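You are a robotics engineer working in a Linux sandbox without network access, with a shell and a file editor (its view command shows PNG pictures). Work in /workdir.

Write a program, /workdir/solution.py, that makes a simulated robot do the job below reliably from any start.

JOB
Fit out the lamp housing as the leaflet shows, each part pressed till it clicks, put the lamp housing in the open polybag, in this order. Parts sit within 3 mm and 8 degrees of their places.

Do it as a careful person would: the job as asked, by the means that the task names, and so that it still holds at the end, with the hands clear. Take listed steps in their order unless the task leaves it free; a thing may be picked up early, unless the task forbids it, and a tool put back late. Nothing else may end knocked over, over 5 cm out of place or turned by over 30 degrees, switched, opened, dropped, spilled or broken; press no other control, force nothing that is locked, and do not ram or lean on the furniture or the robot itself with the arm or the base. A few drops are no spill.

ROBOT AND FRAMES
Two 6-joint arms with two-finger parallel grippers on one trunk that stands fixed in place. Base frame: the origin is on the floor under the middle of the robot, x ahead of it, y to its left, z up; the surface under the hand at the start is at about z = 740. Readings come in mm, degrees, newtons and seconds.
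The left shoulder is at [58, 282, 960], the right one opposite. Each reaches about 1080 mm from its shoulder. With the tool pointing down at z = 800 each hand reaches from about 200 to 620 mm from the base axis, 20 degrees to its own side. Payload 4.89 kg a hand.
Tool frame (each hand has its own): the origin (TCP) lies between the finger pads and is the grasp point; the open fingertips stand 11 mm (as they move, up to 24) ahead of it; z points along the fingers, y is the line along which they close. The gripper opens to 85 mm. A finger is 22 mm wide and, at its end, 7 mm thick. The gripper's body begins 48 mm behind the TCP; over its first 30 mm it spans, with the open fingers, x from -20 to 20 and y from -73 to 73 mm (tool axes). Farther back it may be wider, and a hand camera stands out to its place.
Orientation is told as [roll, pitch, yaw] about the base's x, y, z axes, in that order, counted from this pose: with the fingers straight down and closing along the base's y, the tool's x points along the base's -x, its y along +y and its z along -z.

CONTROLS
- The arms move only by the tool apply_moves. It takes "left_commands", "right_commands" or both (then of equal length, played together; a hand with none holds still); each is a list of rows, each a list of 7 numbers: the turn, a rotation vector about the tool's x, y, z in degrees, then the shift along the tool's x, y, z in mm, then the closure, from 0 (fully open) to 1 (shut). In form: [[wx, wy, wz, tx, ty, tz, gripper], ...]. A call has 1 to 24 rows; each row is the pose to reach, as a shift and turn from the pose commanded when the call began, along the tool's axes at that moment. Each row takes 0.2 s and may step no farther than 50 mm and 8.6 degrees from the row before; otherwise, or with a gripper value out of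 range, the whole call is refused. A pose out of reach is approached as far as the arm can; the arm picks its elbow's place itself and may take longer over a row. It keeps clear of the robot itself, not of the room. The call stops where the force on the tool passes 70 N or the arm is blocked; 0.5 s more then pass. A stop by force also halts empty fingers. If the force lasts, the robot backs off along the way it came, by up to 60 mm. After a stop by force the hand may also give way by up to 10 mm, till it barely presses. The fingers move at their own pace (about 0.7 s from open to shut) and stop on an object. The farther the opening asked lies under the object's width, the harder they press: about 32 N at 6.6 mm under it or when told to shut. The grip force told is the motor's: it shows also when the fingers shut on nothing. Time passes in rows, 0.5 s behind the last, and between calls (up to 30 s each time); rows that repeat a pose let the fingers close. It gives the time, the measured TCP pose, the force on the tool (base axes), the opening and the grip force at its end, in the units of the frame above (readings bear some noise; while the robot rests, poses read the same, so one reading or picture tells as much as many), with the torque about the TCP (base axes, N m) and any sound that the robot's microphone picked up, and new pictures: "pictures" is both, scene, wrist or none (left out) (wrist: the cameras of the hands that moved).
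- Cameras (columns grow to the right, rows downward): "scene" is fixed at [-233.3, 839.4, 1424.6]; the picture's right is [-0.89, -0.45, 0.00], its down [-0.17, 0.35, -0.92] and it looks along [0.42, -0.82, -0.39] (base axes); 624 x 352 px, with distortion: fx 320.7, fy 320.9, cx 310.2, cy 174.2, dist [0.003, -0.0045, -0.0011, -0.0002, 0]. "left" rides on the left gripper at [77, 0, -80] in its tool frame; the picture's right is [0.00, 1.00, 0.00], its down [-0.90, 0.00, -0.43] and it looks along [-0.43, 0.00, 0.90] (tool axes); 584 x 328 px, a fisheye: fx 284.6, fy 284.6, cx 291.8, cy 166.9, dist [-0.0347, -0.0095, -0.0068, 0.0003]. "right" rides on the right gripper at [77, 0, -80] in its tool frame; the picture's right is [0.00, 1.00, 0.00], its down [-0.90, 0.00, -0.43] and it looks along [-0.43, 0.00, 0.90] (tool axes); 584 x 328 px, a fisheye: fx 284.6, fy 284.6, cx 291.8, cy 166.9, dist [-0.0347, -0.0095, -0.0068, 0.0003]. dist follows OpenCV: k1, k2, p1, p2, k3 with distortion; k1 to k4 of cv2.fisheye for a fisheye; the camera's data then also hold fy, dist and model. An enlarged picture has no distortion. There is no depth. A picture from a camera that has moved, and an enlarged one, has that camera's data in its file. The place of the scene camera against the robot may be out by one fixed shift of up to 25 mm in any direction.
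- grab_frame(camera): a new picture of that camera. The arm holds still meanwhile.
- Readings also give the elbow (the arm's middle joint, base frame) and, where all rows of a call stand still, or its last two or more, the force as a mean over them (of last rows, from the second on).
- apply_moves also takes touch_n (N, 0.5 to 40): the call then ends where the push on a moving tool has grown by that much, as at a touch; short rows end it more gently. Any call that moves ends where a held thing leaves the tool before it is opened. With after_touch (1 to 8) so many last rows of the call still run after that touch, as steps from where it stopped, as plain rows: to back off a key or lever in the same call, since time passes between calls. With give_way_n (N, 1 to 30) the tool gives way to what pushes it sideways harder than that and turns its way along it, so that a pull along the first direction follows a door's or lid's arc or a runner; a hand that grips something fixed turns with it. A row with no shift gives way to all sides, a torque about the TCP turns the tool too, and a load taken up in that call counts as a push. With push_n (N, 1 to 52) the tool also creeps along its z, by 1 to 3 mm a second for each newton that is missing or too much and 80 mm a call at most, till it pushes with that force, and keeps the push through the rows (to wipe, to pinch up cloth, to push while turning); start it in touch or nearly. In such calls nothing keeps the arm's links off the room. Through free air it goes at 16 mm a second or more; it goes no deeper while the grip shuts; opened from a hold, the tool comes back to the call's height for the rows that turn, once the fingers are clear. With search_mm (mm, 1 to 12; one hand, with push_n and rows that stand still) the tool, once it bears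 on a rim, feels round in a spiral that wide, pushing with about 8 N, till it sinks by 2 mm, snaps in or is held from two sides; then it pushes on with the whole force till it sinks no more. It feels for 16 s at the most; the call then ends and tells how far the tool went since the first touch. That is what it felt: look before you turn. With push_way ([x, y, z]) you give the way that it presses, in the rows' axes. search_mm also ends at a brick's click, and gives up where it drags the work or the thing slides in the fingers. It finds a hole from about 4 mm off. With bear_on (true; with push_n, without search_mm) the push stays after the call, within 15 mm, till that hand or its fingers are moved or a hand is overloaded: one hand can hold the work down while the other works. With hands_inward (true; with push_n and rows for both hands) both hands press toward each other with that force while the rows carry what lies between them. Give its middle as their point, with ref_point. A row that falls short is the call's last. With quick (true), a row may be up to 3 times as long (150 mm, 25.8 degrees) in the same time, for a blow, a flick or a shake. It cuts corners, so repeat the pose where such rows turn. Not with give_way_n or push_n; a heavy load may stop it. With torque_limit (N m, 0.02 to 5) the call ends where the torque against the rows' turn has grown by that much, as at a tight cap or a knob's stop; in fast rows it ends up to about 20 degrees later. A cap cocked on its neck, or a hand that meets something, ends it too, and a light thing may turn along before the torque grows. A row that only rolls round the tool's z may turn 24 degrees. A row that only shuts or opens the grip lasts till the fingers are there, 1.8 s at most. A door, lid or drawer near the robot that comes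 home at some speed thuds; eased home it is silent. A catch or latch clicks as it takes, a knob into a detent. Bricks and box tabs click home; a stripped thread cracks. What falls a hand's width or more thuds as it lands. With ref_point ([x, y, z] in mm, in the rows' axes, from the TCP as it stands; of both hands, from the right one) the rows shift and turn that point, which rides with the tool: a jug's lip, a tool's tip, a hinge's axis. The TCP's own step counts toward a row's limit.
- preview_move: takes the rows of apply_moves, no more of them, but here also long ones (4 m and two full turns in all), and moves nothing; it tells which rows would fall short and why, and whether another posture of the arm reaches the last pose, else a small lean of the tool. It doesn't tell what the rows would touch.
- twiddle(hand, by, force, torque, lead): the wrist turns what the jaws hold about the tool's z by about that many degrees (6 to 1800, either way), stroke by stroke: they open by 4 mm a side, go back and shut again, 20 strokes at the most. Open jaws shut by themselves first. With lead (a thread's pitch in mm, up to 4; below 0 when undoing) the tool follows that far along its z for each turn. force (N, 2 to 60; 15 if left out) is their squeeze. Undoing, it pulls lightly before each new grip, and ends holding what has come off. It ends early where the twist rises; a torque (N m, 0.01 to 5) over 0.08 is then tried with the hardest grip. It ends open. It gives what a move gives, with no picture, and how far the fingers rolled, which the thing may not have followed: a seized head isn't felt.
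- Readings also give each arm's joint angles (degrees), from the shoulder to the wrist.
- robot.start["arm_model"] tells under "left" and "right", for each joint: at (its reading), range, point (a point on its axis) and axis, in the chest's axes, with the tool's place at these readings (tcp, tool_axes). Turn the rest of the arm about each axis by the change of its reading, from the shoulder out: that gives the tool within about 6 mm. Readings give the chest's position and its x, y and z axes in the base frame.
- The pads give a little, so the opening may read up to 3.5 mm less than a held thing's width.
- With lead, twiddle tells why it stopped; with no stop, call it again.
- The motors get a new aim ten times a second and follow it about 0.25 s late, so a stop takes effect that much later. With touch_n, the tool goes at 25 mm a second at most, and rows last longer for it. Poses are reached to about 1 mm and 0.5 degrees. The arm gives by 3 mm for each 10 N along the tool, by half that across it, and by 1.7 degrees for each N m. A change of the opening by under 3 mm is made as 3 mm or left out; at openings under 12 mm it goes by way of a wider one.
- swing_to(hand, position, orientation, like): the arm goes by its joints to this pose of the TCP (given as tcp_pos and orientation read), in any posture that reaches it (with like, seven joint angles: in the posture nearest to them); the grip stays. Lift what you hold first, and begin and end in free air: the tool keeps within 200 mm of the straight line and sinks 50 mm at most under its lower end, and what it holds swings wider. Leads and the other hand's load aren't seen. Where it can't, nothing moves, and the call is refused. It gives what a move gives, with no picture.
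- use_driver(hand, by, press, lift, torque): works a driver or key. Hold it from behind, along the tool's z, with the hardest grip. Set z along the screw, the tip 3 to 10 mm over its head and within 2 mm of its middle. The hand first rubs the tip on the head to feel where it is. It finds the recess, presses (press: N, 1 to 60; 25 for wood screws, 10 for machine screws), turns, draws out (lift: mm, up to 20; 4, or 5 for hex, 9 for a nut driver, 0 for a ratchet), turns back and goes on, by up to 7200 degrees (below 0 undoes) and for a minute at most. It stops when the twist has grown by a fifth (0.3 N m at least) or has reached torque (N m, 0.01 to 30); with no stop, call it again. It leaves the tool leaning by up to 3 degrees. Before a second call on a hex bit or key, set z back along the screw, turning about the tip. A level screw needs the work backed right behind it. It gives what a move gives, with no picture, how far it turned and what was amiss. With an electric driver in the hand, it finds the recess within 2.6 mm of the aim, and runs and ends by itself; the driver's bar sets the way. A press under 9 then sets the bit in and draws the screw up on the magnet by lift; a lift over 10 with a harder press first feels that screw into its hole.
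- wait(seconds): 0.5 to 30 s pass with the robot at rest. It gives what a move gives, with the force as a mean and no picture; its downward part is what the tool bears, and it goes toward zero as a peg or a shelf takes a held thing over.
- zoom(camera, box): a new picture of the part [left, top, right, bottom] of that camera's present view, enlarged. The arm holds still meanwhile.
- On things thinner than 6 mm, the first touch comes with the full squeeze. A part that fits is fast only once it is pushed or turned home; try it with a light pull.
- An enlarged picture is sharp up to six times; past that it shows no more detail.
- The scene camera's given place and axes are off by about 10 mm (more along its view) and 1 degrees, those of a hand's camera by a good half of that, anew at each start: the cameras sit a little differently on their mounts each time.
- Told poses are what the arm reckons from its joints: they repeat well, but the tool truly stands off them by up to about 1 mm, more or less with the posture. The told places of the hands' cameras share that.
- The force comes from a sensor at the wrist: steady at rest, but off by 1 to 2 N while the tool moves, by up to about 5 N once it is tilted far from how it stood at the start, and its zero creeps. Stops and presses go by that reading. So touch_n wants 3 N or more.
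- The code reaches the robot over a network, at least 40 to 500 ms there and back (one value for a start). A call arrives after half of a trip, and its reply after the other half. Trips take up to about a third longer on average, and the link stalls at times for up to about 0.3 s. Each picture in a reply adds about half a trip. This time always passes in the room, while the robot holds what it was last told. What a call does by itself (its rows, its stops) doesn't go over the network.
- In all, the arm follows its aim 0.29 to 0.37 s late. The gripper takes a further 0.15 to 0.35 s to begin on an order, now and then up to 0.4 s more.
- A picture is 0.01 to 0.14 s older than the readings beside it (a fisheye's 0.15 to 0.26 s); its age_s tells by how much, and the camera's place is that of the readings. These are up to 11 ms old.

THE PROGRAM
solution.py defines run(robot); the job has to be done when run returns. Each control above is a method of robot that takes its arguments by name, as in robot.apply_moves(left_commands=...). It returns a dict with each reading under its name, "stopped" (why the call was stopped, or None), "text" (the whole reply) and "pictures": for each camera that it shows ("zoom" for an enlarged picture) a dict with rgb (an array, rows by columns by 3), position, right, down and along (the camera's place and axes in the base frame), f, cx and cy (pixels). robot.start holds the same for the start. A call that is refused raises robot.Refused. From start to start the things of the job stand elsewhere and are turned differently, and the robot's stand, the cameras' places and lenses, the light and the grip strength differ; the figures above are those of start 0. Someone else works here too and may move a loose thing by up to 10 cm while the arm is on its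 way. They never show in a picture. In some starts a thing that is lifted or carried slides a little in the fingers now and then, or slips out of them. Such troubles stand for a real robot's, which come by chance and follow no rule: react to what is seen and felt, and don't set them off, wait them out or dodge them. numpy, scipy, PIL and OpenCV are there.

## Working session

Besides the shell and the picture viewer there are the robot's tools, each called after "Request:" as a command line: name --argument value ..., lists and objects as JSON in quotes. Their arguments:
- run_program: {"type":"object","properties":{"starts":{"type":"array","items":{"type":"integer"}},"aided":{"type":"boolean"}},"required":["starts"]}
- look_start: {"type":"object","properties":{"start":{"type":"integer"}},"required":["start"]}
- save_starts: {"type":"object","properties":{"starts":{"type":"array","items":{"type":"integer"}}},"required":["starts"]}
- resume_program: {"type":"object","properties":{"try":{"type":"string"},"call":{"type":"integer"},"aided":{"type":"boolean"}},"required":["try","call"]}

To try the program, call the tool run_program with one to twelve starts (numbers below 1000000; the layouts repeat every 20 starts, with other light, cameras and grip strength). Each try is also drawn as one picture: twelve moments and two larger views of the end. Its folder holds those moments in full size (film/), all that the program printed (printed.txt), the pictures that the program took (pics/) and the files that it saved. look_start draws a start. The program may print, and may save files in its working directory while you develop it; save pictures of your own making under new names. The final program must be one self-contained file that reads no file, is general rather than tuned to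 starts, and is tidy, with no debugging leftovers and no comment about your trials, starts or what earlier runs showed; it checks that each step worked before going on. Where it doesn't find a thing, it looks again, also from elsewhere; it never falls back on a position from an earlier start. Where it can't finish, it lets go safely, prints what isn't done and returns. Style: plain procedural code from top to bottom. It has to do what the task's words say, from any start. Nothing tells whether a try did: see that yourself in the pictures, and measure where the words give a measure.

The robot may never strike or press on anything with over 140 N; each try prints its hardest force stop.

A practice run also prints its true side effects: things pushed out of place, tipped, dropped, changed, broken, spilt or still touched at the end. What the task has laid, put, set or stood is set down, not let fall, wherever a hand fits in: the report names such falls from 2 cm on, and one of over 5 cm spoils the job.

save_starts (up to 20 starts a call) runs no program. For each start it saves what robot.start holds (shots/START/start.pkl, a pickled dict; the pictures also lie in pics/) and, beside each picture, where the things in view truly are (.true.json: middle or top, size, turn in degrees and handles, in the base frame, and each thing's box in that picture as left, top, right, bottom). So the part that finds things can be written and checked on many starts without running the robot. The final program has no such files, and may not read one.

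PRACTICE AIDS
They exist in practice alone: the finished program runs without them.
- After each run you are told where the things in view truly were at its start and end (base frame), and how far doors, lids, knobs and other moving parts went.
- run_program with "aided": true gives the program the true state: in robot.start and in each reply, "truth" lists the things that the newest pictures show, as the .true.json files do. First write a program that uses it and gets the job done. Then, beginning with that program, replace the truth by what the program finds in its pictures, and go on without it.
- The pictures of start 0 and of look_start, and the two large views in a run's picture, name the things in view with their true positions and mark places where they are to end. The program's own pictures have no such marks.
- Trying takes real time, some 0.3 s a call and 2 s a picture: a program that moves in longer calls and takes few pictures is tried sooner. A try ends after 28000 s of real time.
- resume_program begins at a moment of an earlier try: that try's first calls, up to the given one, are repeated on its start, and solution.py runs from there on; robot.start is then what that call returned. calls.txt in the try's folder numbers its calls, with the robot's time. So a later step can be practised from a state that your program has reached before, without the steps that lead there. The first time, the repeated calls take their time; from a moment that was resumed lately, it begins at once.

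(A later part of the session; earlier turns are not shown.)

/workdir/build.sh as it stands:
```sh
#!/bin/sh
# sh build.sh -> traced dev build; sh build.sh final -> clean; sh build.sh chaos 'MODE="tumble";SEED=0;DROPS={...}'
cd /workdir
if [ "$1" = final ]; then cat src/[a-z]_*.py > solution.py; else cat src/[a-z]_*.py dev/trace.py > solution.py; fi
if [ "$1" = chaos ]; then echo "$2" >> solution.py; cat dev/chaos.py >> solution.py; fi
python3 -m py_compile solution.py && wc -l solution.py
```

```bash
cd /workdir; sh build.sh final; cat > dev/t77.py <<'E'
import sys,re,numpy as np
for s in sys.argv[2:]:
    T=[l for l in open('runs/0%s_start%s/trace.txt'%(sys.argv[1],s)) if 'so far' not in l]
    m=re.search(r"'rack': \(\[([-\d.]+), ([-\d.]+)\], ([-\d]+)",''.join(T)); R=np.array(m.groups(),float); a=np.radians(R[2]); M=np.array([[np.cos(a),np.sin(a)],[-np.sin(a),np.cos(a)]])
    out=[]; loc=lambda p:'(%d,%d)'%tuple(M@(np.array(p[:2],float)-R[:2]))
    for l in T:
        if 'CHAOS drop' in l: out.append('\n  %s drop'%l.split()[0]+loc(re.search(r'\[(.*)\]',l).group(1).split()))
        m=re.search(r'pose clip \w+ ([\d.]+) \(array\(\[([^\]]*)\]\), array\(\[([^\]]*)\]',l)
        if m:
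            p=[float(x) for x in m.group(2).split(',')]; t=[float(x) for x in m.group(3).split(',')]
            out.append('P%s%s%s'%(loc(p),'u' if t[2]>80 else 'b' if t[2]<-80 else 's',m.group(1)[1:]) if float(m.group(1))>0.7 else 'p?')
        if 'NO PLAN' in l and out[-1]!='np': out.append('np')
        if 'SPREAD' in l: out.append('S0' if 'None' in l else 'S')
        if 'TAKE FAILED' in l: out.append('X')
        if ' take o' in l: out.append('ok')
        if 'left the tool' in l: out.append('slip')
        if ' press ' in l: out.append('IN')
    print(s,R,'\n'.join(x[:420] for x in ' '.join(out).split('\n')))
E
python3 dev/t77.py 73 0 1 7 9 16 2 13 19
```

```text
1701 solution.py
0 [610. 240.   0.] P(-50,-228)s.92 ok P(90,-34)u.89 ok 
  182.7 drop(-30,95) P(27,93)b.86 ok P(96,179)u.91 ok 
  322.6 drop(51,-52) P(-65,87)u.93 ok 
  408.2 drop(-6,-1) S X P(53,-51)u.92 slip ok P(55,-72)u.92 ok 
  561.2 drop(-34,13) P(5,-15)b.89 np X P(5,-15)b.89 np X P(5,-15)b.89 np S P(3,-15)b.94 np S X P(4,-21)b.93 np P(5,-21)b.93 np X P(5,-21)b.93 np P(4,-21)b.93 np X P(3,-21)b.93 np X P(4,-21)b.93 np S P(5,-21)b.93 np S P(4,-21)b.93 np S P(5,-21)b.93 np S X P(5,-21)b.92 np X P(5,-21)b.92 np X P(5,-21)b.92 np P(4,-20)b.93 np X P(3,-20)b.94 np S X P(4,-22)b.89 np ok P(87,-35)b.88 ok P(57,146)u.90 ok 
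  1461.2 drop(34,6) S X P(-95,10)b.88 ok P(85,15)b.86 P(84,15)b.90 ok P(236,-360)b.89 P(236,-360)b.94 ok P(-13,-335)b.88 P(-15,-335)b.93 ok P(236,-359)b.87 ok P(61,131)u.93 ok 
  1929.0 drop(-5,-31) p? S X p? S ok P(62,128)u.92 ok IN P(72,-37)u.91 ok IN
1 [661. 140.   0.] P(-30,-135)s.92 ok P(113,-32)u.88 ok 
  214.9 drop(49,-84) P(59,-37)b.88 ok P(135,-59)b.91 ok P(115,26)u.91 ok 
  437.7 drop(46,-78) P(36,-161)b.92 np S P(36,-162)b.90 np S X P(33,-163)b.89 np S X P(33,-163)b.89 np S X P(32,-163)b.87 np S X P(32,-163)b.88 np S X P(32,-163)b.88 np S X P(32,-163)b.89 np S X P(32,-163)b.89 np S X P(32,-163)b.89 np S X P(32,-163)b.93 np S X P(32,-163)b.93 np S X P(32,-163)b.94 np S X P(32,-163)b.88 np S X P(32,-163)b.88 np S X P(32,-163)b.88 np S X P(32,-163)b.93 np S X P(32,-163)b.88 np S X P(31,
  2539.9 drop(44,-21) P(34,-191)b.89 np S0 S0 P(96,0)s.91 ok P(88,91)u.91 ok 
  2725.0 drop(-17,44) p? S ok P(6,34)s.92 P(6,34)s.84 ok P(-39,-208)u.91 ok 
  3036.8 drop(-12,65) P(33,-192)b.90 np S0 S0 P(10,60)u.87 slip ok P(12,56)u.89 ok P(7,95)b.81 P(7,94)b.84 P(8,95)b.82 P(7,94)b.83 P(8,95)b.81 P(7,94)b.83
7 [609. 289.   0.] P(173,-95)s.91 ok P(87,-60)s.92 ok P(88,12)u.88 ok 
  226.8 drop(-39,-22) P(67,145)s.90 ok P(89,-35)u.89 ok 
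  337.9 drop(48,64) S ok P(11,40)u.89 slip ok P(-94,9)b.91 ok P(83,23)u.90 ok 
  532.5 drop(17,28) p? S ok P(-5,27)s.88 ok P(188,-85)s.91 ok P(85,15)u.91 ok 
  750.4 drop(49,6) P(90,38)s.90 ok P(187,-82)u.91 ok 
  860.0 drop(-22,26) P(-18,44)b.92 ok P(188,-73)u.89 ok 
  976.3 drop(-6,-79) S ok p? S ok p? p? S ok p? S ok p? p? p? S ok p? S ok p? S ok p? p? p? S ok p? p? p? S ok p? p? S ok p? p? S ok p? p? p? S ok S ok p? S ok p? p? S ok p? p? S ok p?
9 [611. 290.   0.] P(109,69)s.93 ok P(112,-32)u.88 ok 
  192.5 drop(-34,40) P(2,97)b.83 ok P(97,-2)u.90 ok 
  314.9 drop(-44,34) S X p? S ok P(22,76)b.85 ok P(117,55)u.92 ok 
  604.4 drop(-13,59) S ok P(28,28)b.93 ok P(94,134)u.92 ok 
  791.4 drop(-47,94) S ok P(-63,138)u.89 ok 
  935.9 drop(4,42) P(57,38)u.88 ok 
  1019.9 drop(11,-12) S ok P(50,-44)s.90 ok P(83,136)s.92 ok P(211,-37)u.89 ok IN p? S ok p? S ok S ok p? p? S ok p? S ok p? S ok p? S ok p? S ok p? p? S ok p? p? p? S ok p? p? p? S ok p? S ok p? S ok p? p? S ok p? S ok S ok p? p? S ok p? S ok p? p? S ok p? S ok p? p? S ok p? p? p? S ok p? p? p? S X p?
16 [560. 190.   0.] P(117,67)s.90 ok P(141,-33)u.89 ok 
  206.3 drop(-48,-94) P(81,123)s.92 ok P(137,-31)u.91 ok 
  362.5 drop(45,-14) P(60,-34)b.89 ok P(137,-34)b.90 slip X P(132,-37)b.90 ok P(111,40)b.90 ok P(133,-25)u.89 ok 
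  687.5 drop(-22,93) S ok p? S X P(-50,52)b.89 np ok P(109,48)u.92 ok 
  1037.5 drop(-35,4) S ok P(-49,-29)u.86 slip ok P(-52,-34)u.88 slip ok P(-53,-37)u.89 ok 
  1307.5 drop(-26,28) P(4,30)b.94 ok P(214,-97)u.91 ok 
  1477.2 drop(-25,9) S ok p? p? S ok P(-58,14)s.94 ok P(87,39)s.91 ok P(166,43)u.90 ok IN p? S ok p? S ok p? S ok p? p? S ok p? p? S ok p? S ok p? p? p? S ok p? p? p? S ok p? p? S ok p? p? p? S ok p? p? p? S ok p? S ok p? p? p? S ok p? p? S ok p? p? p? S ok p? p? p? S ok p? p? S ok p? S ok p? S ok p? p? S ok p? p? S ok p? S ok p? p? S ok p?
2 [511. 290.   0.] P(-50,-64)s.88 ok P(113,16)u.89 ok 
  208.1 drop(-20,-54) P(103,-86)s.89 ok P(110,17)u.90 ok 
  340.1 drop(-49,90) P(-33,-56)b.93 ok P(86,-36)b.88 ok P(105,27)u.93 ok 
  522.8 drop(-14,27) S ok P(87,-33)u.90 ok 
  660.9 drop(-3,-69) P(32,29)u.91 slip ok P(98,-14)b.88 ok P(118,69)u.89 ok 
  836.4 drop(-10,39) P(-24,-85)b.85 np S ok P(111,19)b.87 ok P(84,89)b.88 ok P(117,25)u.90 ok 
  1074.7 drop(-50,-16) S ok P(-53,2)u.90 ok IN P(88,-34)u.89 ok P(109,39)u.89 ok IN
13 [510. 290.   0.] P(133,-80)s.90 ok P(212,-7)u.89 ok 
  191.0 drop(30,94) P(101,92)s.91 ok P(116,-57)u.86 ok 
  317.7 drop(21,-83) P(61,107)u.93 ok 
  384.9 drop(-37,-61) S ok P(-3,11)b.93 P(-3,11)b.88 ok P(237,-309)b.91 ok P(212,-9)b.90 ok slip P(144,-38)b.85 np ok P(238,-186)b.90 ok P(190,-22)u.92 ok 
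  780.4 drop(-40,86) P(110,-60)b.90 ok slip P(74,-1)u.91 ok 
  891.1 drop(-40,47) p? S ok P(-65,124)u.93 ok 
  1027.2 drop(-25,8) P(115,-58)s.90 ok P(187,-12)u.89 ok IN P(-52,3)b.90 ok P(123,-51)u.90 ok IN
19 [560. 239.   0.] P(-67,-203)s.87 ok P(86,119)u.90 ok 
  219.6 drop(12,-55) P(110,47)s.92 ok P(87,113)u.90 ok 
  384.4 drop(-41,8) S ok P(-60,21)b.86 ok P(179,-46)u.90 ok 
  617.9 drop(4,17) P(86,90)b.87 ok P(118,171)u.91 ok 
  774.1 drop(-28,2) P(-20,40)b.89 ok P(93,102)u.91 ok 
  948.6 drop(-47,41) S ok P(-6,40)u.89 ok P(113,164)u.90 ok 
  1161.2 drop(-16,-15) P(88,91)u.91 ok IN P(-2,21)u.90 ok P(88,90)u.91 ok IN
```

```bash
cd /workdir && sh build.sh final && wc -l solution.py && diff -r src /tmp/src_072 && echo same; awk 'length>120' solution.py | head; python3 -m pyflakes solution.py 2>&1 | head; grep -n -i -E "trial|start [0-9]|run [0-9]|debug|TODO|earlier|open\(|truth|imwrite|save" solution.py | head -30
```

```text
1701 solution.py
1701 solution.py
same
python3.13: No module named pyflakes
```

```bash
cd /workdir && sed -n 1,420p solution.py
```

```text
"""Fits out the lamp housing as the leaflet shows, then sets it down in the open polybag.

Lengths are in mm and angles in degrees. A pose is a 4 x 4 matrix, in the base frame unless said otherwise.
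"""
from functools import lru_cache
from itertools import product

import cv2
import numpy as np
from numpy.linalg import inv, norm
from scipy.optimize import least_squares
from scipy.spatial import ConvexHull
from scipy.spatial.transform import Rotation

X, Y, UP = np.eye(3)
TABLE = 740.0
HANDS = ("left", "right")
# The ways in which a fit may move a pose: each row is a shift and a turn.
FREE = np.eye(6)
SLIDING = FREE[[0, 1, 5]]

readings = {}   # the newest readings of the robot
jaws = {}       # hand: the opening last asked for
loads = {}      # hand: the corners of the part that it holds, in the tool's frame
cameras = {}    # hand: the data of its camera
things = {}     # name: pose of what has been found
bench = {}      # the map of the bench top
obstacles = {}  # name: the convex pieces of a body to keep clear of
fitted = {}     # kind: the convex pieces of the parts fitted so far, in the housing's frame
clicks = []     # True for each part heard to snap in, False for each heard to pop out again


# ---------------------------------------------------------------- geometry

def unit(vector):
    return np.asarray(vector, float) / norm(vector)


def shift(*offset):
    pose = np.eye(4)
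    pose[:3, 3] = np.hstack(offset)
    return pose


def turn(axis, degrees):
    pose = np.eye(4)
    pose[:3, :3] = Rotation.from_rotvec(unit(axis) * degrees, degrees=True).as_matrix()
    return pose


def frame(origin, y, z):
    pose = shift(origin)
    pose[:3, :3] = np.c_[np.cross(y, z), y, z]
    return pose


def apply(pose, points):
    return np.asarray(points, float) @ pose[:3, :3].T + pose[:3, 3]


def rotation_vector(pose):
    return Rotation.from_matrix(pose[:3, :3]).as_rotvec(degrees=True)


def heading(vector):
    return np.degrees(np.arctan2(vector[1], vector[0]))


def angle_between(a, b):
    return np.degrees(np.arccos(np.clip(unit(a) @ unit(b), -1, 1)))


def box(xs, ys, zs):
    return np.array(list(product(xs, ys, zs)), float)


def prism(profile, *ys):
    return np.array([(x, y, z) for x, z in profile for y in ys], float)


def circle(radius, corners=24):
    angles = np.arange(corners) * 2 * np.pi / corners
    return radius * np.c_[np.cos(angles), np.sin(angles)]


def lathe(*rings):
    """A round body from (radius, height) pairs."""
    return np.array([(x, y, z) for radius, z in rings for x, y in circle(radius)])


def rounded_box(length, width, height, radius):
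    """A box about its middle, with rounded edges."""
    bulge = [radius * unit(way) for way in product((0, 1), repeat=3) if any(way)]
    corner = np.array([length, width, height]) / 2 - radius + bulge
    return np.vstack([corner * signs for signs in product((-1, 1), repeat=3)])


# ---------------------------------------------------------------- shapes of the things, as lists of convex pieces

# The clip is drawn as fitted: origin between its lugs, x outward. FLAT lays it lugs down about its middle.
FLAT = shift(-16.1, 0, -0.4) @ turn(Y, -48.5)
CLIP_SIDES = [(circle(3.35, 10), 5.1), ([(1, 3), (2.9, 3), (14.5, -11.3), (10.7, -14), (3.05, -1.6)], 5.6),
              ([(14.5, -11.3), (19.15, -22.8), (16.75, -24.2), (10.7, -14)], 5.6)]
CLIP_BLADE = [[(3.05, -1.6), (4.4, -0.7), (12, -13.2), (10.7, -14)],
              [(10.7, -14), (12, -13.2), (18.55, -23.15), (19.85, -25.5), (19.55, -27.7), (16.75, -24.2)],
              [(19.85, -25.5), (23.05, -27.1), (21.55, -28.25), (19.55, -27.7)]]
CLIP = ([prism(profile, side * inner, side * 6.9) for side in (-1, 1) for profile, inner in CLIP_SIDES]
        + [prism(profile, -6.9, 6.9) for profile in CLIP_BLADE])

# Each part has its origin in its middle and z up as it stands ready to be taken.
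SHAPES = {
    "clip": [apply(FLAT, piece) for piece in CLIP],
    "grommet": [lathe((4.8, -9.25), (4.8, -4)), lathe((9, -4.25), (9, 7.2), (7, 9.25))],
    "block": [rounded_box(30, 20, 16, 1.2)],
    "cover": [rounded_box(42, 32, 22, 2.5)],
    "driver": [rounded_box(66, 32, 22, 2)],
}
GROMMET_TILTS = (0, 50, 90, 180)  # it rests on its stem, on stem and head, on its side or on its head
SIZES = {kind: np.ptp(np.vstack(pieces), axis=0) for kind, pieces in SHAPES.items()}

# The housing's frame has its origin on the axis, level with the screw heads, and the lifting tab toward -y.
HOUSING_HEIGHT = 69.8
SCREWS = box((-13.5, 13.5), (-66.8, 66.8), (0,))
BOSSES = box((-33,), (-34, 34), (0,))
HOUSING = [lathe((86, -40), (86, -35)), lathe((76, -35), (73, 0.5)), box((-50, 50), (-42, 34), (0, 24.5))]
SEATS = {
    "clip": [turn(UP, side) @ shift(66.8, 0, -3.8) @ inv(FLAT) for side in (90, -90)],
    "grommet": [shift(0, 0, 3) @ turn(UP, 90)],
    "block": [shift(-34, 0, 8.2) @ turn(UP, 90)],
    "cover": [shift(-34, 0, 11.2) @ turn(UP, 90)],
    "driver": [shift(33, 0, 11.2) @ turn(UP, -90)],
}
TAB_THICKNESS = 2.5
TAB = box((-14, 14), (-47, -36), (-3, 24.5))
FITTINGS = [TAB] + [box((-18, 18), (side * 61, side * 73), (-8, 0)) for side in (-1, 1)]
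TAB_GRIP = shift(0, -40, 29.4) @ turn(Y, 180)
HOUSING_CLOSELY = [HOUSING[0], lathe((76, -35), (73, -2)), TAB,
                   box((-47, -21), (-18, 18), (-3, 3.8)), box((14, 52), (-36, 36), (-3, 3.8))]
NEST = [box((-53, 53), (-92, 92), (-70, -40)), box((-14, 14), (-119, 119), (-70, -65))]

# The leaflet's frame has its origin in the middle of its front edge, with x toward the back.
LEAFLET = [prism([(0, 0), (193, 0), (96, 265)], -210, 210)]
BAG = [box((-115, 115), (-115, 115), (0, 110))]
FLARED_BAG = [np.vstack([box((-half, half), (-half, half), (z,)) for half, z in ((110, 0), (127, 100), (127, 121))])]
BOARD = [box((-32, 32), (-75, 75), (0, 7.8))]
STEEL_TABS = [box((-9, 14), (side * 75, side * 97), (0, 2)) for side in (-1, 1)]
POSTS = ([box(xs, (y - 5, y + 5), (0, top)) for xs, top in (((7, 22), 34), ((-20, -15.5), 10)) for y in (-50, 0)]
         + [lathe((8, 0), (8, 17)) + (3, 50, 0)])
RACK = BOARD + POSTS + STEEL_TABS + [lathe((5, 0), (5, 5)) + (2.5, y, 0) for y in (-87, 87)]
BODIES = {"housing": HOUSING, "nest": NEST, "leaflet": LEAFLET, "bag": BAG, "rack": RACK}
LARGE = {"housing": HOUSING, "nest": NEST, "leaflet": LEAFLET, "bag": FLARED_BAG}  # what hides the bench


# ---------------------------------------------------------------- the arms: reach and room

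def tool_pose(hand):
    pose = shift(readings[hand + "_tcp_pos"])
    pose[:3, :3] = Rotation.from_euler("xyz", readings[hand + "_orientation"], degrees=True).as_matrix()
    return pose @ turn(Y, 180)


def arm_base(hand):
    return np.array([60, 420 if hand == "left" else -420, 960])


def other_than(hand):
    return "right" if hand == "left" else "left"


def parking(hand):
    return shift(400, 1.1 * arm_base(hand)[1], TABLE + 400) @ turn(Y, 180)


def wrist_of(hand, position, z):
    """The wrist's middle, the level direction in which the arm points and the axis of the wrist's middle joint."""
    wrist = position - 242 * z
    span = wrist - arm_base(hand)
    aim = np.radians(heading(span)) + np.sign(arm_base(hand)[1]) * np.arcsin(min(1, 134 / norm(span[:2])))
    ahead = np.array([np.cos(aim), np.sin(aim), 0])
    return wrist, ahead, unit(np.cross(z, np.cross(UP, ahead)))


def spin_of(hand, pose):
    """The last joint's angle; at 0 the camera is on the robot's side of the tool."""
    link = wrist_of(hand, pose[:3, 3], pose[:3, 2])[2]
    return np.degrees(np.arctan2(link @ pose[:3, 1], -link @ pose[:3, 0]))


def spare_reach(hand, pose):
    """How far the arm is from being stretched out at this pose; below 0 if it cannot take the pose."""
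    wrist, ahead, link = wrist_of(hand, pose[:3, 3], pose[:3, 2])
    span = wrist - 100 * link - arm_base(hand)
    crowds_other = norm((wrist - parking(other_than(hand))[:3, 3])[:2]) < 230
    if crowds_other or abs(spin_of(hand, pose)) > 163 or span @ ahead < 200 or pose[2, 2] > -0.25:
        return -1
    return 808 - np.hypot(span @ ahead, span[2])


def tip_depth(opening):
    """How far the fingertips stand ahead of the TCP."""
    return np.interp(opening, [16, 28.5, 40.6, 55.4, 70.6, 85], [24.2, 23.6, 22.3, 20, 16.2, 10.8])


def finger_shape(opening):
    tip, half = tip_depth(opening), opening / 2
    blocks = [(11, 0, 7, 0, 37.5), (7.5, 7, 13.5, 6, 40), (15, 0, 30, 38, 56)]
    return [box((-x, x), (side * (half + y0), side * (half + y1)), (tip - z0, tip - z1))
            for side in (-1, 1) for x, y0, y1, z0, z1 in blocks]


def palm_shape(opening):
    half = max(62, opening / 2 + 32)
    return [box((-20, 20), (-half, half), (-32, -80)), box((-38, 38), (-42, 42), (-80, -190)),
            box((38, 99), (-22, 22), (-76, -115)), box((-51, -28), (-22, 22), (-80, -120))]


def skin(corners, spacing):
    """Points on the surface of a box."""
    low, high = corners.min(0), corners.max(0)
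    points = box(*[np.linspace(a, b, int((b - a) / spacing) + 2) for a, b in zip(low, high)])
    return points[((points == low) | (points == high)).any(1)]


@lru_cache(None)
def gripper_points(opening):
    return np.vstack([skin(piece, 8) for piece in finger_shape(opening)]
                     + [skin(piece, 15) for piece in palm_shape(opening)])


def add_obstacle(name, pieces, pose):
    obstacles[name] = [ConvexHull(apply(pose, piece)) for piece in pieces]


def note(name, pose):
    things[name] = pose
    add_obstacle(name, BODIES[name], pose)


def gap_to_obstacles(points, ignore=(), most=40):
    """For each point its distance from the nearest obstacle, or a little less."""
    gap = np.full(len(points), float(most))
    for name, hulls in obstacles.items():
        for hull in hulls if name not in ignore else ():
            boxed = np.maximum(hull.min_bound - points, points - hull.max_bound).max(1)
            near = boxed < gap
            if near.any():
                planes = (points[near] @ hull.equations[:, :3].T + hull.equations[:, 3]).max(1)
                gap[near] = np.minimum(gap[near], np.maximum(planes, boxed[near]))
    return gap


def arm_balls(hand, pose):
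    """The middles and radii of balls that hold the wrist and the forearm."""
    wrist, ahead, link = wrist_of(hand, pose[:3, 3], pose[:3, 2])
    joint = wrist - 100 * link
    end = joint + np.sign(arm_base(hand)[1]) * 127 * np.cross(UP, ahead)
    span = end - arm_base(hand)
    bend = np.arccos(np.clip((span @ span + 392 ** 2 - 425 ** 2) / (2 * 392 * norm(span)), -1, 1))
    slope = bend - np.arctan2(span[2], span @ ahead)
    forearm = end + np.outer((70, 140, 210, 280), np.sin(slope) * UP - np.cos(slope) * ahead)
    return np.vstack([wrist, joint, end, forearm]), np.array([64, 64, 74, 54, 54, 54, 58])


def room(hand, pose, opening, ignore=()):
    """The least gap between the obstacles and the arm with its load; 4 mm less behind the fingers."""
    points = np.vstack([gripper_points(round(opening)), loads.get(hand, np.zeros(3))])
    middles, radii = arm_balls(hand, pose)
    return min((gap_to_obstacles(apply(pose, points), ignore) - 4 * (points[:, 2] < -14)).min(),
               (gap_to_obstacles(middles, most=110) - radii).min())


# ---------------------------------------------------------------- the arms: moves

def play(robot, hand, steps, **options):
    """One call of apply_moves; the steps are poses in the frame of the tool."""
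    closure = float(np.clip(1 - jaws[hand] / 85, 0, 1))
    rows = [[*map(float, rotation_vector(step)), *map(float, step[:3, 3]), closure] for step in steps]
    reply = robot.apply_moves(**{hand + "_commands": rows}, **options)
    readings.update(reply)
    clicks.extend(sound == "snap" for sound in ("snap", "pop") if sound in reply["text"])
    return reply


def way_between(hand, start, goal, stride):
    """Poses along the straight line, with the wrist turning the way that its joint allows."""
    spins = spin_of(hand, start), spin_of(hand, goal)
    count = int(max(norm(goal[:3, 3] - start[:3, 3]) / stride, norm(rotation_vector(inv(start) @ goal)) / 7)) + 1
    while True:
        way = [start]
        for share in np.arange(1, count + 1) / count:
            blend = (1 - share) * start + share * goal
            position, z = blend[:3, 3], unit(blend[:3, 2])
            x = -apply(turn(z, spins[0] + share * (spins[1] - spins[0])), wrist_of(hand, position, z)[2])
            way.append(frame(position, np.cross(z, x), z))
        if max(norm(rotation_vector(inv(a) @ b)) for a, b in zip(way, way[1:])) < 8:
            return way
        count += 1 + count // 6


def move(robot, hand, *goals, stride=45, rest=1, **options):
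    """Goes through the goals in straight lines. Returns why the robot stopped short, or None."""
    way = [tool_pose(hand)]
    for goal in goals:
        if len(way) == 1 or not np.allclose(goal, way[-1]):
            way += way_between(hand, way[-1], goal, stride)[1:]
    way += [way[-1]] * rest
    for first in range(0, len(way) - 1, 24):
        reply = play(robot, hand, [inv(way[first]) @ pose for pose in way[first + 1:first + 25]], **options)
        if reply["stopped"]:
            return reply["stopped"]
    return None


def set_jaws(robot, hand, opening):
    jaws[hand] = opening
    play(robot, hand, [np.eye(4)] * 2)


def raised(pose, height):
    """The pose, lifted so that the TCP is at least this high over the table."""
    return shift(0, 0, max(0, TABLE + height - pose[2, 3])) @ pose


def risks(hand, route):
    """For poses along the route, how much each lacks in room, in reach and, with a load, in bench beneath it."""
    ends = route[0], route[-1]
    reach = min(0, *(spare_reach(hand, end) for end in ends)) - 5
    for a, b in zip(route, route[1:]):
        for pose in () if np.allclose(a, b) else way_between(hand, a, b, 25)[1:]:
            margin = min(20, *(norm(pose[:3, 3] - end[:3, 3]) / 3 for end in ends))
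            risk = max(0, margin - room(hand, pose, readings[hand + "_opening"])) ** 2
            if hand in loads:
                risk += max(0, min(100, *map(inland, ends)) - 5 - inland(pose)) / 4
            yield risk + max(0, reach - spare_reach(hand, pose))


def best_route(hand, goal):
    """The lowest route to the goal that runs no risks, or else the one that runs the least."""
    start, best, least = tool_pose(hand), None, np.inf
    for rank, (height, back) in enumerate(product((0, 80, 115, 150, 200, 270), (0, 60, 150))):
        route, cost = [shift(-back, 0, 0) @ raised(pose, height) for pose in (start, goal)] + [goal], rank / 4
        for risk in risks(hand, [start] + route):
            cost += risk
            if cost >= least:
                break
        if cost < least:
            best, least = route, cost
    return best


def travel(robot, hand, goal, rest=1):
    return move(robot, hand, *best_route(hand, goal), stride=25 if hand in loads else 45, rest=rest)


def park(robot, hand):
    if norm(tool_pose(hand)[:3, 3] - parking(hand)[:3, 3]) > 10:
        travel(robot, hand, parking(hand), rest=0)


def go_to(robot, hand, goal):
    """Travels to the goal with the other arm out of the way."""
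    park(robot, other_than(hand))
    return travel(robot, hand, goal, rest=2)


def lower(robot, hand, goal, *heights):
    """Sinks to these heights over the goal, correcting the aim at each, until something is touched."""
    for height in heights:
        stopped = move(robot, hand, shift(0, 0, height) @ goal, stride=2.5, touch_n=3.5)
        if stopped:
            return stopped
    return None


def rise(robot, hand, height):
    return move(robot, hand, shift(0, 0, height) @ tool_pose(hand), stride=12)


def height_over(hand, goal):
    return tool_pose(hand)[2, 3] - goal[2, 3]
# ---------------------------------------------------------------- pictures

def picture_pose(picture):
    left, _, right = np.linalg.svd(np.c_[picture["right"], picture["down"], picture["along"]])
    pose = shift(picture["position"])
    pose[:3, :3] = left @ right
    return pose


def small_pose(numbers):
    pose = shift(numbers[:3])
    pose[:3, :3] = Rotation.from_rotvec(numbers[3:], degrees=True).as_matrix()
    return pose


def eye_of(view):
    """The camera's pose, corrected for how it really sits on its mount."""
    return view["told"] @ cameras[view["hand"]]["correction"] if view["hand"] else view["told"]


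def project(view, points, eye=None):
    seen = apply(inv(eye_of(view) if eye is None else eye), points)
    return seen[..., :2] / np.maximum(seen[..., 2:], 1) * view["f"] + view["centre"]


def sample(image, pixels, outside=0):
    return cv2.remap(image, np.float32(pixels), None, cv2.INTER_LINEAR, borderValue=(outside,) * 3)


def silhouette(view, pieces, pose):
    mask = np.zeros(view["rgb"].shape[:2], np.uint8)
    for piece in pieces:
        pixels = np.clip(project(view, apply(pose, piece)), -4000, 4000)
        cv2.fillConvexPoly(mask, cv2.convexHull(np.int32(pixels * 8)), 1, shift=3)
    return mask


def grown(mask, size):
    return cv2.dilate(np.uint8(mask), np.ones((size, size), np.uint8)) > 0
```

```bash
cd /workdir && sed -n 420,860p solution.py
```

```text
def shrunk(mask, size):
    return ~grown(~mask, size)


def photograph(robot, hand, target, radius):
    """An enlarged picture of what lies within the radius of the target."""
    camera = cameras[hand]
    ray = apply(inv(tool_pose(hand) @ camera["mount"] @ camera["correction"]), target)
    middle = camera["centre"] + camera["f"] * np.radians(angle_between(ray, UP)) * ray[:2] / (norm(ray[:2]) + 1e-9)
    half = np.clip(camera["f"] * np.arctan(radius / norm(ray)), 45, min(camera["size"]) / 2)
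    middle = np.clip(middle, half, camera["size"] - half)
    picture = robot.zoom(camera=hand, box=[*map(float, middle - half), *map(float, middle + half)])["pictures"]["zoom"]
    in_front = finger_shape(readings[hand + "_opening"]) + ([loads[hand]] if hand in loads else [])
    return {"hand": hand, "rgb": picture["rgb"], "f": picture["f"], "centre": np.array([picture["cx"], picture["cy"]]),
            "told": picture_pose(picture), "in front": in_front, "tool": tool_pose(hand)}


def in_sight(target, eye):
    """Whether no large thing stands between the eye and a place on the bench."""
    line = target + np.outer(range(12, 200, 6), unit(eye - target))
    others = [name for name in obstacles if name not in LARGE]
    return (gap_to_obstacles(line, others) > np.minimum(9, norm(line - target, axis=1) / 8)).all()


def viewpoint(hand, target, distance, azimuth, elevation, unhidden):
    """The free tool pose from which the camera sees the target most nearly as wished, or None."""
    others = product(range(-160, 161, 20), (88, 80, 72, 64, 56, 48, 40), (1, 1.25, 1.5))
    wishes = [(azimuth, elevation, 1), *others]
    wishes.sort(key=lambda w: abs(w[0] - azimuth) + 2.5 * abs(w[1] - elevation) + 100 * w[2])
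    facing = heading(wrist_of(hand, target, -UP)[1])
    for swing, slope, farther in wishes:
        stand = shift(target) @ turn(UP, facing + swing)
        eye = apply(stand @ turn(Y, slope), [-distance * farther, 0, 0])
        pose = stand @ turn(Y, 180 + slope - 64.5 - np.clip(slope - 64.5, 0, 12))
        pose[:3, 3] += eye - (pose @ cameras[hand]["mount"])[:3, 3]
        if (spare_reach(hand, pose) > 3 and (not unhidden or in_sight(target, eye))
                and room(hand, pose, readings[hand + "_opening"]) > 22):
            return pose
    return None


def look(robot, hand, target, radius, distance, azimuth, elevation, unhidden=False):
    pose = viewpoint(hand, target, distance, azimuth, elevation, unhidden)
    if pose is None and unhidden:
        pose = viewpoint(hand, target, distance, azimuth, elevation, False)
    if pose is not None:
        go_to(robot, hand, pose)
    return photograph(robot, hand, target, radius)


def begin(robot):
    readings.update(robot.start)
    add_obstacle("table", [box((200, 1600), (-1000, 1000), (-50, 0))], shift(0, 0, TABLE))
    for hand in HANDS:
        picture = robot.start["pictures"][hand]
        jaws[hand] = 85
        cameras[hand] = {"mount": inv(tool_pose(hand)) @ picture_pose(picture), "correction": np.eye(4),
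                         "f": picture["f"], "centre": np.array([picture["cx"], picture["cy"]]),
                         "size": np.array(picture["rgb"].shape[1::-1])}


# ---------------------------------------------------------------- finding flat patterns

def plane_points(half_x, half_y, step):
    return np.meshgrid(np.arange(-half_x, half_x + step / 2, step), np.arange(-half_y, half_y + step / 2, step),
                       indexing="ij")


def flatten(view, image, pose, half_x, half_y, step):
    """The image as it would look painted on the xy plane of the pose."""
    x, y = plane_points(half_x, half_y, step)
    return sample(image, project(view, apply(pose, np.dstack([x, y, 0 * x]))))


def match(view, image, pattern, pose, reach, angles=(0,)):
    """Slides and turns a pattern on the xy plane of the pose. Returns the best likeness and its pose.

    A pattern is its half sizes along x and y, the step at which it is sampled and a function that paints it.
    """
    half_x, half_y, step, paint = pattern
    template = cv2.GaussianBlur(np.float32(paint(*plane_points(half_x, half_y, step))), (0, 0), 2)
    best = (-1, pose)
    for angle in angles:
        turned = pose @ turn(UP, angle)
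        flat = flatten(view, image, turned, half_x + reach, half_y + reach, step)
        flat[::2] += 0.04  # a faint hatching, so that blank areas match nothing
        _, likeness, _, (column, row) = cv2.minMaxLoc(cv2.matchTemplate(flat, template, cv2.TM_CCOEFF_NORMED))
        if likeness > best[0]:
            best = (likeness, turned @ shift(row * step - reach, column * step - reach, 0))
    return best


def brightness(view):
    return np.log(np.float32(view["rgb"]).mean(2) + 20)


def fingers_in(view):
    """The pixels that the fingers and their load hide."""
    return grown(silhouette(view, view["in front"], view["tool"]), 15)


# ---------------------------------------------------------------- the housing, and the cameras' true mounts

def paint_cross(x, y):
    return 1.0 - ((np.maximum(abs(x), abs(y)) < 1.7) & (np.minimum(abs(x), abs(y)) < 0.4))


def paint_deck(x, y):
    seats = (abs(x) < 18) & (abs(abs(y) - 66.8) < 4.5)
    return 1.0 - (seats | (np.hypot(x, y) < 5) | (np.hypot(x + 33, abs(y) - 34) < 1.5))


DISC = (116, 116, 2, lambda x, y: np.hypot(x, y) < 82)
DECK = (38, 74, 0.5, paint_deck)
STRIPE = (28, 36, 0.5, lambda x, y: (abs(x - 20) < 2) & (abs(y) < 30))  # on top of the fitted driver
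SCREW = (4, 4, 0.1, lambda x, y: (np.hypot(x, y) < 2.7) * (0.4 + 0.6 * paint_cross(x, y)))
CROSS = (1.4, 1.4, 0.1, paint_cross)
BOSS = (2.8, 2.8, 0.1, lambda x, y: np.hypot(x, y) > 1.4)


def match_deck(view, housing, reach, angles=(0,)):
    """Finds the housing roughly, by the small dark things on its deck. Returns the likeness and the pose."""
    darker = cv2.morphologyEx(brightness(view), cv2.MORPH_BLACKHAT, np.ones((41, 41), np.uint8))
    return match(view, -np.maximum(darker, 0.35), DECK, housing, reach, angles)


def landmarks(view, housing, reach):
    """The screws and boss holes that the view shows, as (view, place on the housing, pixel)."""
    image, hidden, found = brightness(view), np.float32(fingers_in(view)), []
    for point in np.vstack([SCREWS, BOSSES]):
        pattern, least = (SCREW, 0.6) if abs(point[1]) > 50 else (BOSS, 0.76)
        likeness, pose = match(view, image, pattern, housing @ shift(point), reach)
        if pattern is SCREW:
            cross = match(view, image, CROSS, pose, 0.8)
            likeness, pose = cross if cross[0] > least else (likeness, pose)
        pixel = project(view, pose[:3, 3])
        if likeness > least and sample(hidden, [[pixel]], 1)[0, 0] == 0:
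            found.append((view, point, pixel))
    return found


def landmark_errors(marks, housing, correction=None):
    """How far the landmarks lie from where the housing's pose puts them, in mm."""
    result = []
    for view, point, pixel in marks:
        eye = None if correction is None else view["told"] @ correction
        scale = norm(view["told"][:3, 3] - housing[:3, 3]) / view["f"]
        result.extend((project(view, apply(housing, point), eye) - pixel) * scale)
    return np.array(result)


def landmarks_met(errors):
    return np.sum(norm(errors.reshape(-1, 2), axis=1) < 0.7)


def solve_mount(views, housing):
    """Fits the camera's mount and the housing's pose to the landmarks. Returns that pose, or None if they disagree."""
    def errors(numbers):
        return np.r_[landmark_errors(marks, housing @ small_pose(numbers[:3] @ SLIDING), small_pose(numbers[3:])),
                     numbers[3:] / [50, 50, 50, 8, 8, 8]]

    numbers, camera = np.zeros(9), cameras[views[0]["hand"]]
    poses = [match_deck(view, housing, 14)[1] for view in views]
    for reach in (6, 3, 1.2, 1):
        marks = [mark for view, pose in zip(views, poses) for mark in landmarks(view, pose, reach)]
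        fit = least_squares(errors, numbers, loss="cauchy", f_scale=reach / 4)
        numbers = fit.x
        camera["correction"] = small_pose(numbers[3:])
        poses = [housing @ small_pose(numbers[:3] @ SLIDING)] * len(views)
    bosses = sum(abs(point[1]) < 50 for _, point, _ in marks)
    if landmarks_met(fit.fun[:-6]) >= 15 and bosses >= 4:
        return poses[0]
    camera["correction"] = np.eye(4)
    return None


def measure_housing(views, housing, free=SLIDING):
    """The housing's exact pose, near the one given, or None if the views show too few landmarks there."""
    for reach in (6, 1.5):
        marks = [mark for view in views for mark in landmarks(view, housing, reach)]
        if len(marks) < len(free):
            return None
        fit = least_squares(lambda numbers: landmark_errors(marks, housing @ small_pose(numbers @ free)),
                            np.zeros(len(free)), loss="cauchy", f_scale=0.4)
        housing = housing @ small_pose(fit.x @ free)
    return housing if landmarks_met(fit.fun) >= len(free) else None


# ---------------------------------------------------------------- colours and outlines

def log_colours(view):
    colours = np.log(cv2.GaussianBlur(np.float32(view["rgb"]), (0, 0), 1) + 8)
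    red, green, blue = colours.transpose(2, 0, 1)
    return np.dstack([blue - red, green - (red + blue) / 2, colours.mean(2)])


def tones(view):
    """How much cooler, greener and lighter than the bench top each pixel is."""
    if "tones" not in view:
        colours, hue = log_colours(view), cameras[view["hand"]]["bench hue"]
        wood = abs(colours[..., 0] - hue[0]) < 0.08
        view["tones"] = colours - np.float32([*hue, np.median(colours[wood if wood.mean() > 0.02 else ..., 2])])
    return view["tones"]


def ramp(values, low, high):
    return np.clip((values - low) / (high - low), 0, 1)


def looks_like(kind, colours):
    """From 0 to 1 for each pixel: whether it has a colour of this kind of thing."""
    cool, _, light = colours.transpose(2, 0, 1)
    if kind == "bag":
        return ramp(cool, 0.02, 0.14)
    if kind == "housing":
        return ramp(cool, 0.15, 0.5)
    if kind == "rack":
        return ramp(cool, -0.02, -0.18) * ramp(cool, -0.6, -0.45)
    if kind == "block":
        patchy = np.max([ramp(cool, -0.25, -0.5), ramp(cool, 0.08, 0.26), ramp(light, 0.4, 0.6)], axis=0)
        return cv2.morphologyEx(patchy, cv2.MORPH_CLOSE, np.ones((19, 19), np.uint8))
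    if kind in ("driver", "leaflet"):
        return ramp(cool, 0.06, 0.26)
    if kind == "cover":
        return ramp(cool, 0.06, 0.24) * ramp(light, 0.6, 0.4)
    darker = cv2.morphologyEx(light.copy(), cv2.MORPH_BLACKHAT, np.ones((101, 101), np.uint8))
    warmly_lit = ramp(darker, 0.7, 1) * ramp(cool, -0.3, -0.2) * ramp(light, -0.2, -0.5)
    return np.maximum(ramp(cool, 0.06, 0.24) * ramp(light, 0.3, 0.1), warmly_lit)


def hidden_in(view, but=None):
    """The pixels where the fingers or the large things hide the bench."""
    hidden = fingers_in(view)
    for name, pieces in LARGE.items():
        if name in things and name != but:
            hidden |= grown(silhouette(view, pieces, things[name]), 11)
    return hidden


def marked(view, kind):
    """The view with its likeness to a kind of thing; what is hidden is unknown."""
    return dict(view, like=np.float32(np.where(hidden_in(view, kind), np.nan, looks_like(kind, tones(view)))))


def outline(view, pieces, pose, count=130):
    """Points of the thing that lie on its outline in the view, with the outward normals in the picture."""
    starts, ends = [], []
    for piece in pieces:
        points = apply(pose, piece)
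        hull = cv2.convexHull(np.float32(project(view, points)), returnPoints=False).ravel()
        starts.append(points[hull])
        ends.append(points[np.roll(hull, -1)])
    starts, ends = np.vstack(starts), np.vstack(ends)
    edges = project(view, ends) - project(view, starts)
    lengths = norm(edges, axis=1) + 1e-9
    steps = np.linspace(0, lengths.sum(), int(count * len(pieces) ** 0.5), endpoint=False)
    edge = np.searchsorted(np.cumsum(lengths), steps)
    points = ends[edge] + (starts - ends)[edge] * ((np.cumsum(lengths)[edge] - steps) / lengths[edge])[:, None]
    normals = edges[edge, ::-1] * [1, -1] / lengths[edge, None]
    outer = sample(silhouette(view, pieces, pose), [project(view, points) + 2 * normals])[0] == 0
    return points[outer], normals[outer]


def fit_outline(views, pieces, pose, reaches, free=FREE):
    """Moves the pose till the outline lies on the edges seen."""
    size = norm(np.ptp(np.vstack(pieces), axis=0)) / 3
    for reach in reaches:
        slopes, gaps, weights = [], [], []
        offsets, middle = np.linspace(-1.5, 1.5, 31) * reach, pose[:3, 3]
        for view in views:
            points, normals = outline(view, pieces, pose)
            pixels, scale = project(view, points), view["f"] / norm(middle - view["told"][:3, 3])
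            lines = sample(view["like"], pixels[:, None] + normals[:, None] * offsets[:, None] * scale, np.nan)
            drop = np.nan_to_num(sum(lines[:, 5 - k:26 - k] - lines[:, 5 + k:26 + k] for k in range(1, 6))) / 5
            drop = np.maximum(drop, 0) * np.exp(-0.7 * (offsets[5:26] / reach) ** 2)
            peak = np.where(drop > 0.7 * drop.max(1, keepdims=True), drop, 0)
            nudges = [*np.eye(3), *(np.cross(axis, points - middle) / size for axis in np.eye(3))]
            slopes.append(np.stack([((project(view, points + nudge / 10) - pixels) * normals).sum(1) * 10 / scale
                                    for nudge in nudges], 1))
            gaps.append(peak @ offsets[5:26] / (peak.sum(1) + 1e-9))
            weights.append(drop.max(1))
        slopes, gaps, weights = np.vstack(slopes) @ free.T, np.concatenate(gaps), np.concatenate(weights)
        step = np.zeros(len(free))
        for _ in range(3):
            weighted = slopes.T * weights / (1 + ((gaps - slopes @ step) / (0.4 * reach)) ** 2)
            step = np.linalg.solve(weighted @ slopes + 0.5 * np.eye(len(free)), weighted @ gaps)
        step = step @ free
        pose = shift(middle) @ small_pose(np.r_[step[:3], np.degrees(step[3:] / size)]) @ shift(-middle) @ pose
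    return pose


def agreement(views, pieces, pose):
    """The overlap of the thing's silhouette with what is seen in and just around it, from 0 to 1."""
    both = either = 0
    for view in views:
        mask = silhouette(view, pieces, pose)
        rim = int(8 * view["f"] / norm(pose[:3, 3] - view["told"][:3, 3]))
        seen = (view["like"] > 0.5) & grown(mask, rim)
        both += (seen & (mask > 0)).sum()
        either += ((seen | (mask > 0)) & ~np.isnan(view["like"])).sum()
    return both / max(either, 1)


# ---------------------------------------------------------------- the map of the bench

MAP_HALF = np.array([400, 620])
RACK_TOP = (46, 108, 1, lambda x, y: 1.0 * ((abs(x) < 32) & (abs(y) < 75))
            - 1.5 * ((abs(x - 2.5) < 11) & (abs(abs(y) - 86) < 11)))
BAG_RIM = (140, 140, 2, lambda x, y: np.maximum(abs(x), abs(y)) < 115)
LEAFLET_EDGE = (36, 250, 2, lambda x, y: (x > 0) & (abs(y) < 210))


def map_view(image):
    """An image of the map's size as a view from far above, one pixel to the millimetre."""
    eye = frame(bench["middle"][:3, 3] + 1e6 * UP, X, -UP)
    return {"hand": None, "rgb": image, "told": eye, "f": 1e6, "centre": MAP_HALF[::-1]}


def map_points():
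    x, y = plane_points(*MAP_HALF, 1)
    return apply(bench["middle"], np.dstack([x, y, 0 * x]))


def inland(pose):
    """How far the pose lies inside the edges of the bench."""
    row, column = np.clip(np.int32(pose[:2, 3] - bench["middle"][:2, 3] + MAP_HALF), 0, 2 * MAP_HALF)
    return bench["inland"][row, column]


def draw_map(views):
    """Paints the views into the map: each place from its steepest view, and newer views over older ones."""
    points = map_points()
    bench["quality"] *= 0.5
    for view in views:
        pixels, rays = project(view, points), view["told"][:3, 3] - points
        quality = (sample(np.float32(hidden_in(view)), pixels, 1) == 0) * (rays[..., 2] / norm(rays, axis=2)) ** 3
        better = quality > bench["quality"]
        bench["tones"][better], bench["quality"][better] = sample(tones(view), pixels)[better], quality[better]


def new_map(views):
    shape = tuple(2 * MAP_HALF + 1)
    bench.update(middle=shift(things["housing"][:2, 3] + (60, 100), TABLE + 7),
                 tones=np.zeros((*shape, 3), np.float32), quality=np.zeros(shape, np.float32))
    draw_map(views)


def find_leaflet(views):
    cool, _, light = bench["tones"].transpose(2, 0, 1)
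    paper = np.float32(ramp(cool, 0.1, 0.25) * ramp(light, 0.1, 0.4))
    guess = shift(things["housing"][:2, 3] + (200, 60), TABLE)
    likeness, pose = match(map_view(paper), paper, LEAFLET_EDGE, guess, 160, range(-30, 31, 3))
    views = [marked(view, "leaflet") for view in views]
    return likeness, fit_outline(views, LEAFLET, pose, (40, 30, 20, 12, 8, 5, 3), SLIDING)


def find_bag(views):
    view = marked(views[0], "bag")
    guess = shift(view["told"][:2, 3], TABLE + 110)
    likeness, pose = match(view, np.nan_to_num(view["like"], nan=0.5), BAG_RIM, guess, 130, range(-45, 45, 5))
    return likeness, fit_outline([view], BAG, shift(0, 0, -110) @ pose, (10, 6, 4), SLIDING)


def find_rack(views):
    warm = np.clip(-bench["tones"][..., 0], -0.3, 0.25)
    likeness, pose = match(map_view(warm), warm, RACK_TOP, shift(things["housing"][:2, 3] + (0, 200), TABLE), 260,
                           range(-90, 90, 6))
    return likeness, fit_outline([marked(view, "rack") for view in views], BOARD, pose, (5, 3, 2, 2), SLIDING)


def misfits(sides, colours):
    """For each kind of part, how much a patch with these sides and colours differs from it."""
    orange, light = np.mean(colours[:, 0] < -0.33), np.median(colours[:, 2])
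    result = {}
    for kind, usual_light in (("clip", -0.4), ("grommet", -0.6), ("block", 0.4), ("cover", 0), ("driver", 0.8)):
        faces = [np.sort(np.delete(SIZES[kind], axis)) for axis in range(3)]
        shape = min(norm(np.log(np.sort(sides) + 4) - np.log(face + 7)) for face in faces if face[1] > 15)
        result[kind] = shape + 0.5 * abs(light - usual_light) + ((orange > 0.1) != (kind == "block"))
    return result


def note_bare_places():
    """Notes for each place of the map how far bare wood reaches around it, and how far the bench does."""
    cool, green, _ = bench["tones"].transpose(2, 0, 1)
    wood = shrunk((bench["quality"] > 0) & (abs(cool) < 0.12) & (cv2.blur(green, (5, 5)) < 0.035), 7)
    _, labels, stats, _ = cv2.connectedComponentsWithStats(np.uint8(wood))
    bare = np.uint8(np.isin(labels, 1 + np.flatnonzero(stats[1:, cv2.CC_STAT_AREA] > 20000)))
    top = cv2.fillConvexPoly(0 * bare, cv2.convexHull(cv2.findNonZero(bare)), 1)
    bench["space"], bench["inland"] = (cv2.distanceTransform(mask, cv2.DIST_L2, 3) for mask in (bare, top))


def loose_places():
    """The places of the map that have the colour of a part."""
    cool, _, light = bench["tones"].transpose(2, 0, 1)
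    rack, tabs = (grown(silhouette(map_view(cool), pieces, things["rack"]), 11) for pieces in (BOARD, STEEL_TABS))
    loose = (cool > 0.14) | (cool < np.where(rack | (light < 0.1), -0.45, -0.3))
    loose &= (~tabs | grown(shrunk(light < -0.15, 3), 3)) & (bench["inland"] > 0) & (bench["quality"] > 0)
    return shrunk(grown(loose, 4), 4)


def read_map():
    """Lists the patches of the map that may be loose parts, and takes them as obstacles."""
    note_bare_places()
    for part in bench.get("parts", ()):
        del obstacles[part["name"]]
    bench["parts"], loose, places = [], np.uint8(loose_places()), map_points()
    for line in cv2.findContours(loose, cv2.RETR_EXTERNAL, cv2.CHAIN_APPROX_SIMPLE)[0]:
        area = cv2.contourArea(line)
        if area < 45:
            continue
        inside = cv2.drawContours(0 * loose, [line], 0, 1, -1) > 0
        ground = places[inside] * (1, 1, 0) + (0, 0, TABLE)
        middle, sides, _ = cv2.minAreaRect(np.float32(ground[:, :2]))
        within_reach = min(norm(middle - arm_base(hand)[:2]) for hand in HANDS) < 960
        if within_reach and min(sides) > 4 and max(sides) < 150 and area > 0.25 * np.prod(sides):
            floor = TABLE + 8 * (abs(apply(inv(things["rack"]), [*middle, TABLE])[:2]) < (34, 77)).all()
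            part = {"name": f"part {len(bench['parts'])}", "middle": np.array([*middle, floor + 7]), "floor": floor,
                    "inside": inside, "ground": ground, "misfits": misfits(sides, bench["tones"][inside]),
                    "ragged": cv2.contourArea(cv2.convexHull(line)) / area - 1,
                    "crowded": max(sides) > 75 or gap_to_obstacles(ground + 4 * UP, ["table"]).min() < 6}
            top = ground + (floor - TABLE + (23 if area > 900 else 18)) * UP
            add_obstacle(part["name"], [np.vstack([ground, top])], np.eye(4))
            bench["parts"].append(part)


def wipe_from_map(part):
    bench["tones"][grown(part["inside"], 9)] = 0
    read_map()


# ---------------------------------------------------------------- the exact pose of a loose part

def top_of(pose):
    """The axis of a part that points up most nearly, in its own frame."""
    axis = np.argmax(abs(pose[2, :3]))
    return np.sign(pose[2, axis]) * np.eye(3)[axis]


def levelled(pose, top=None):
```

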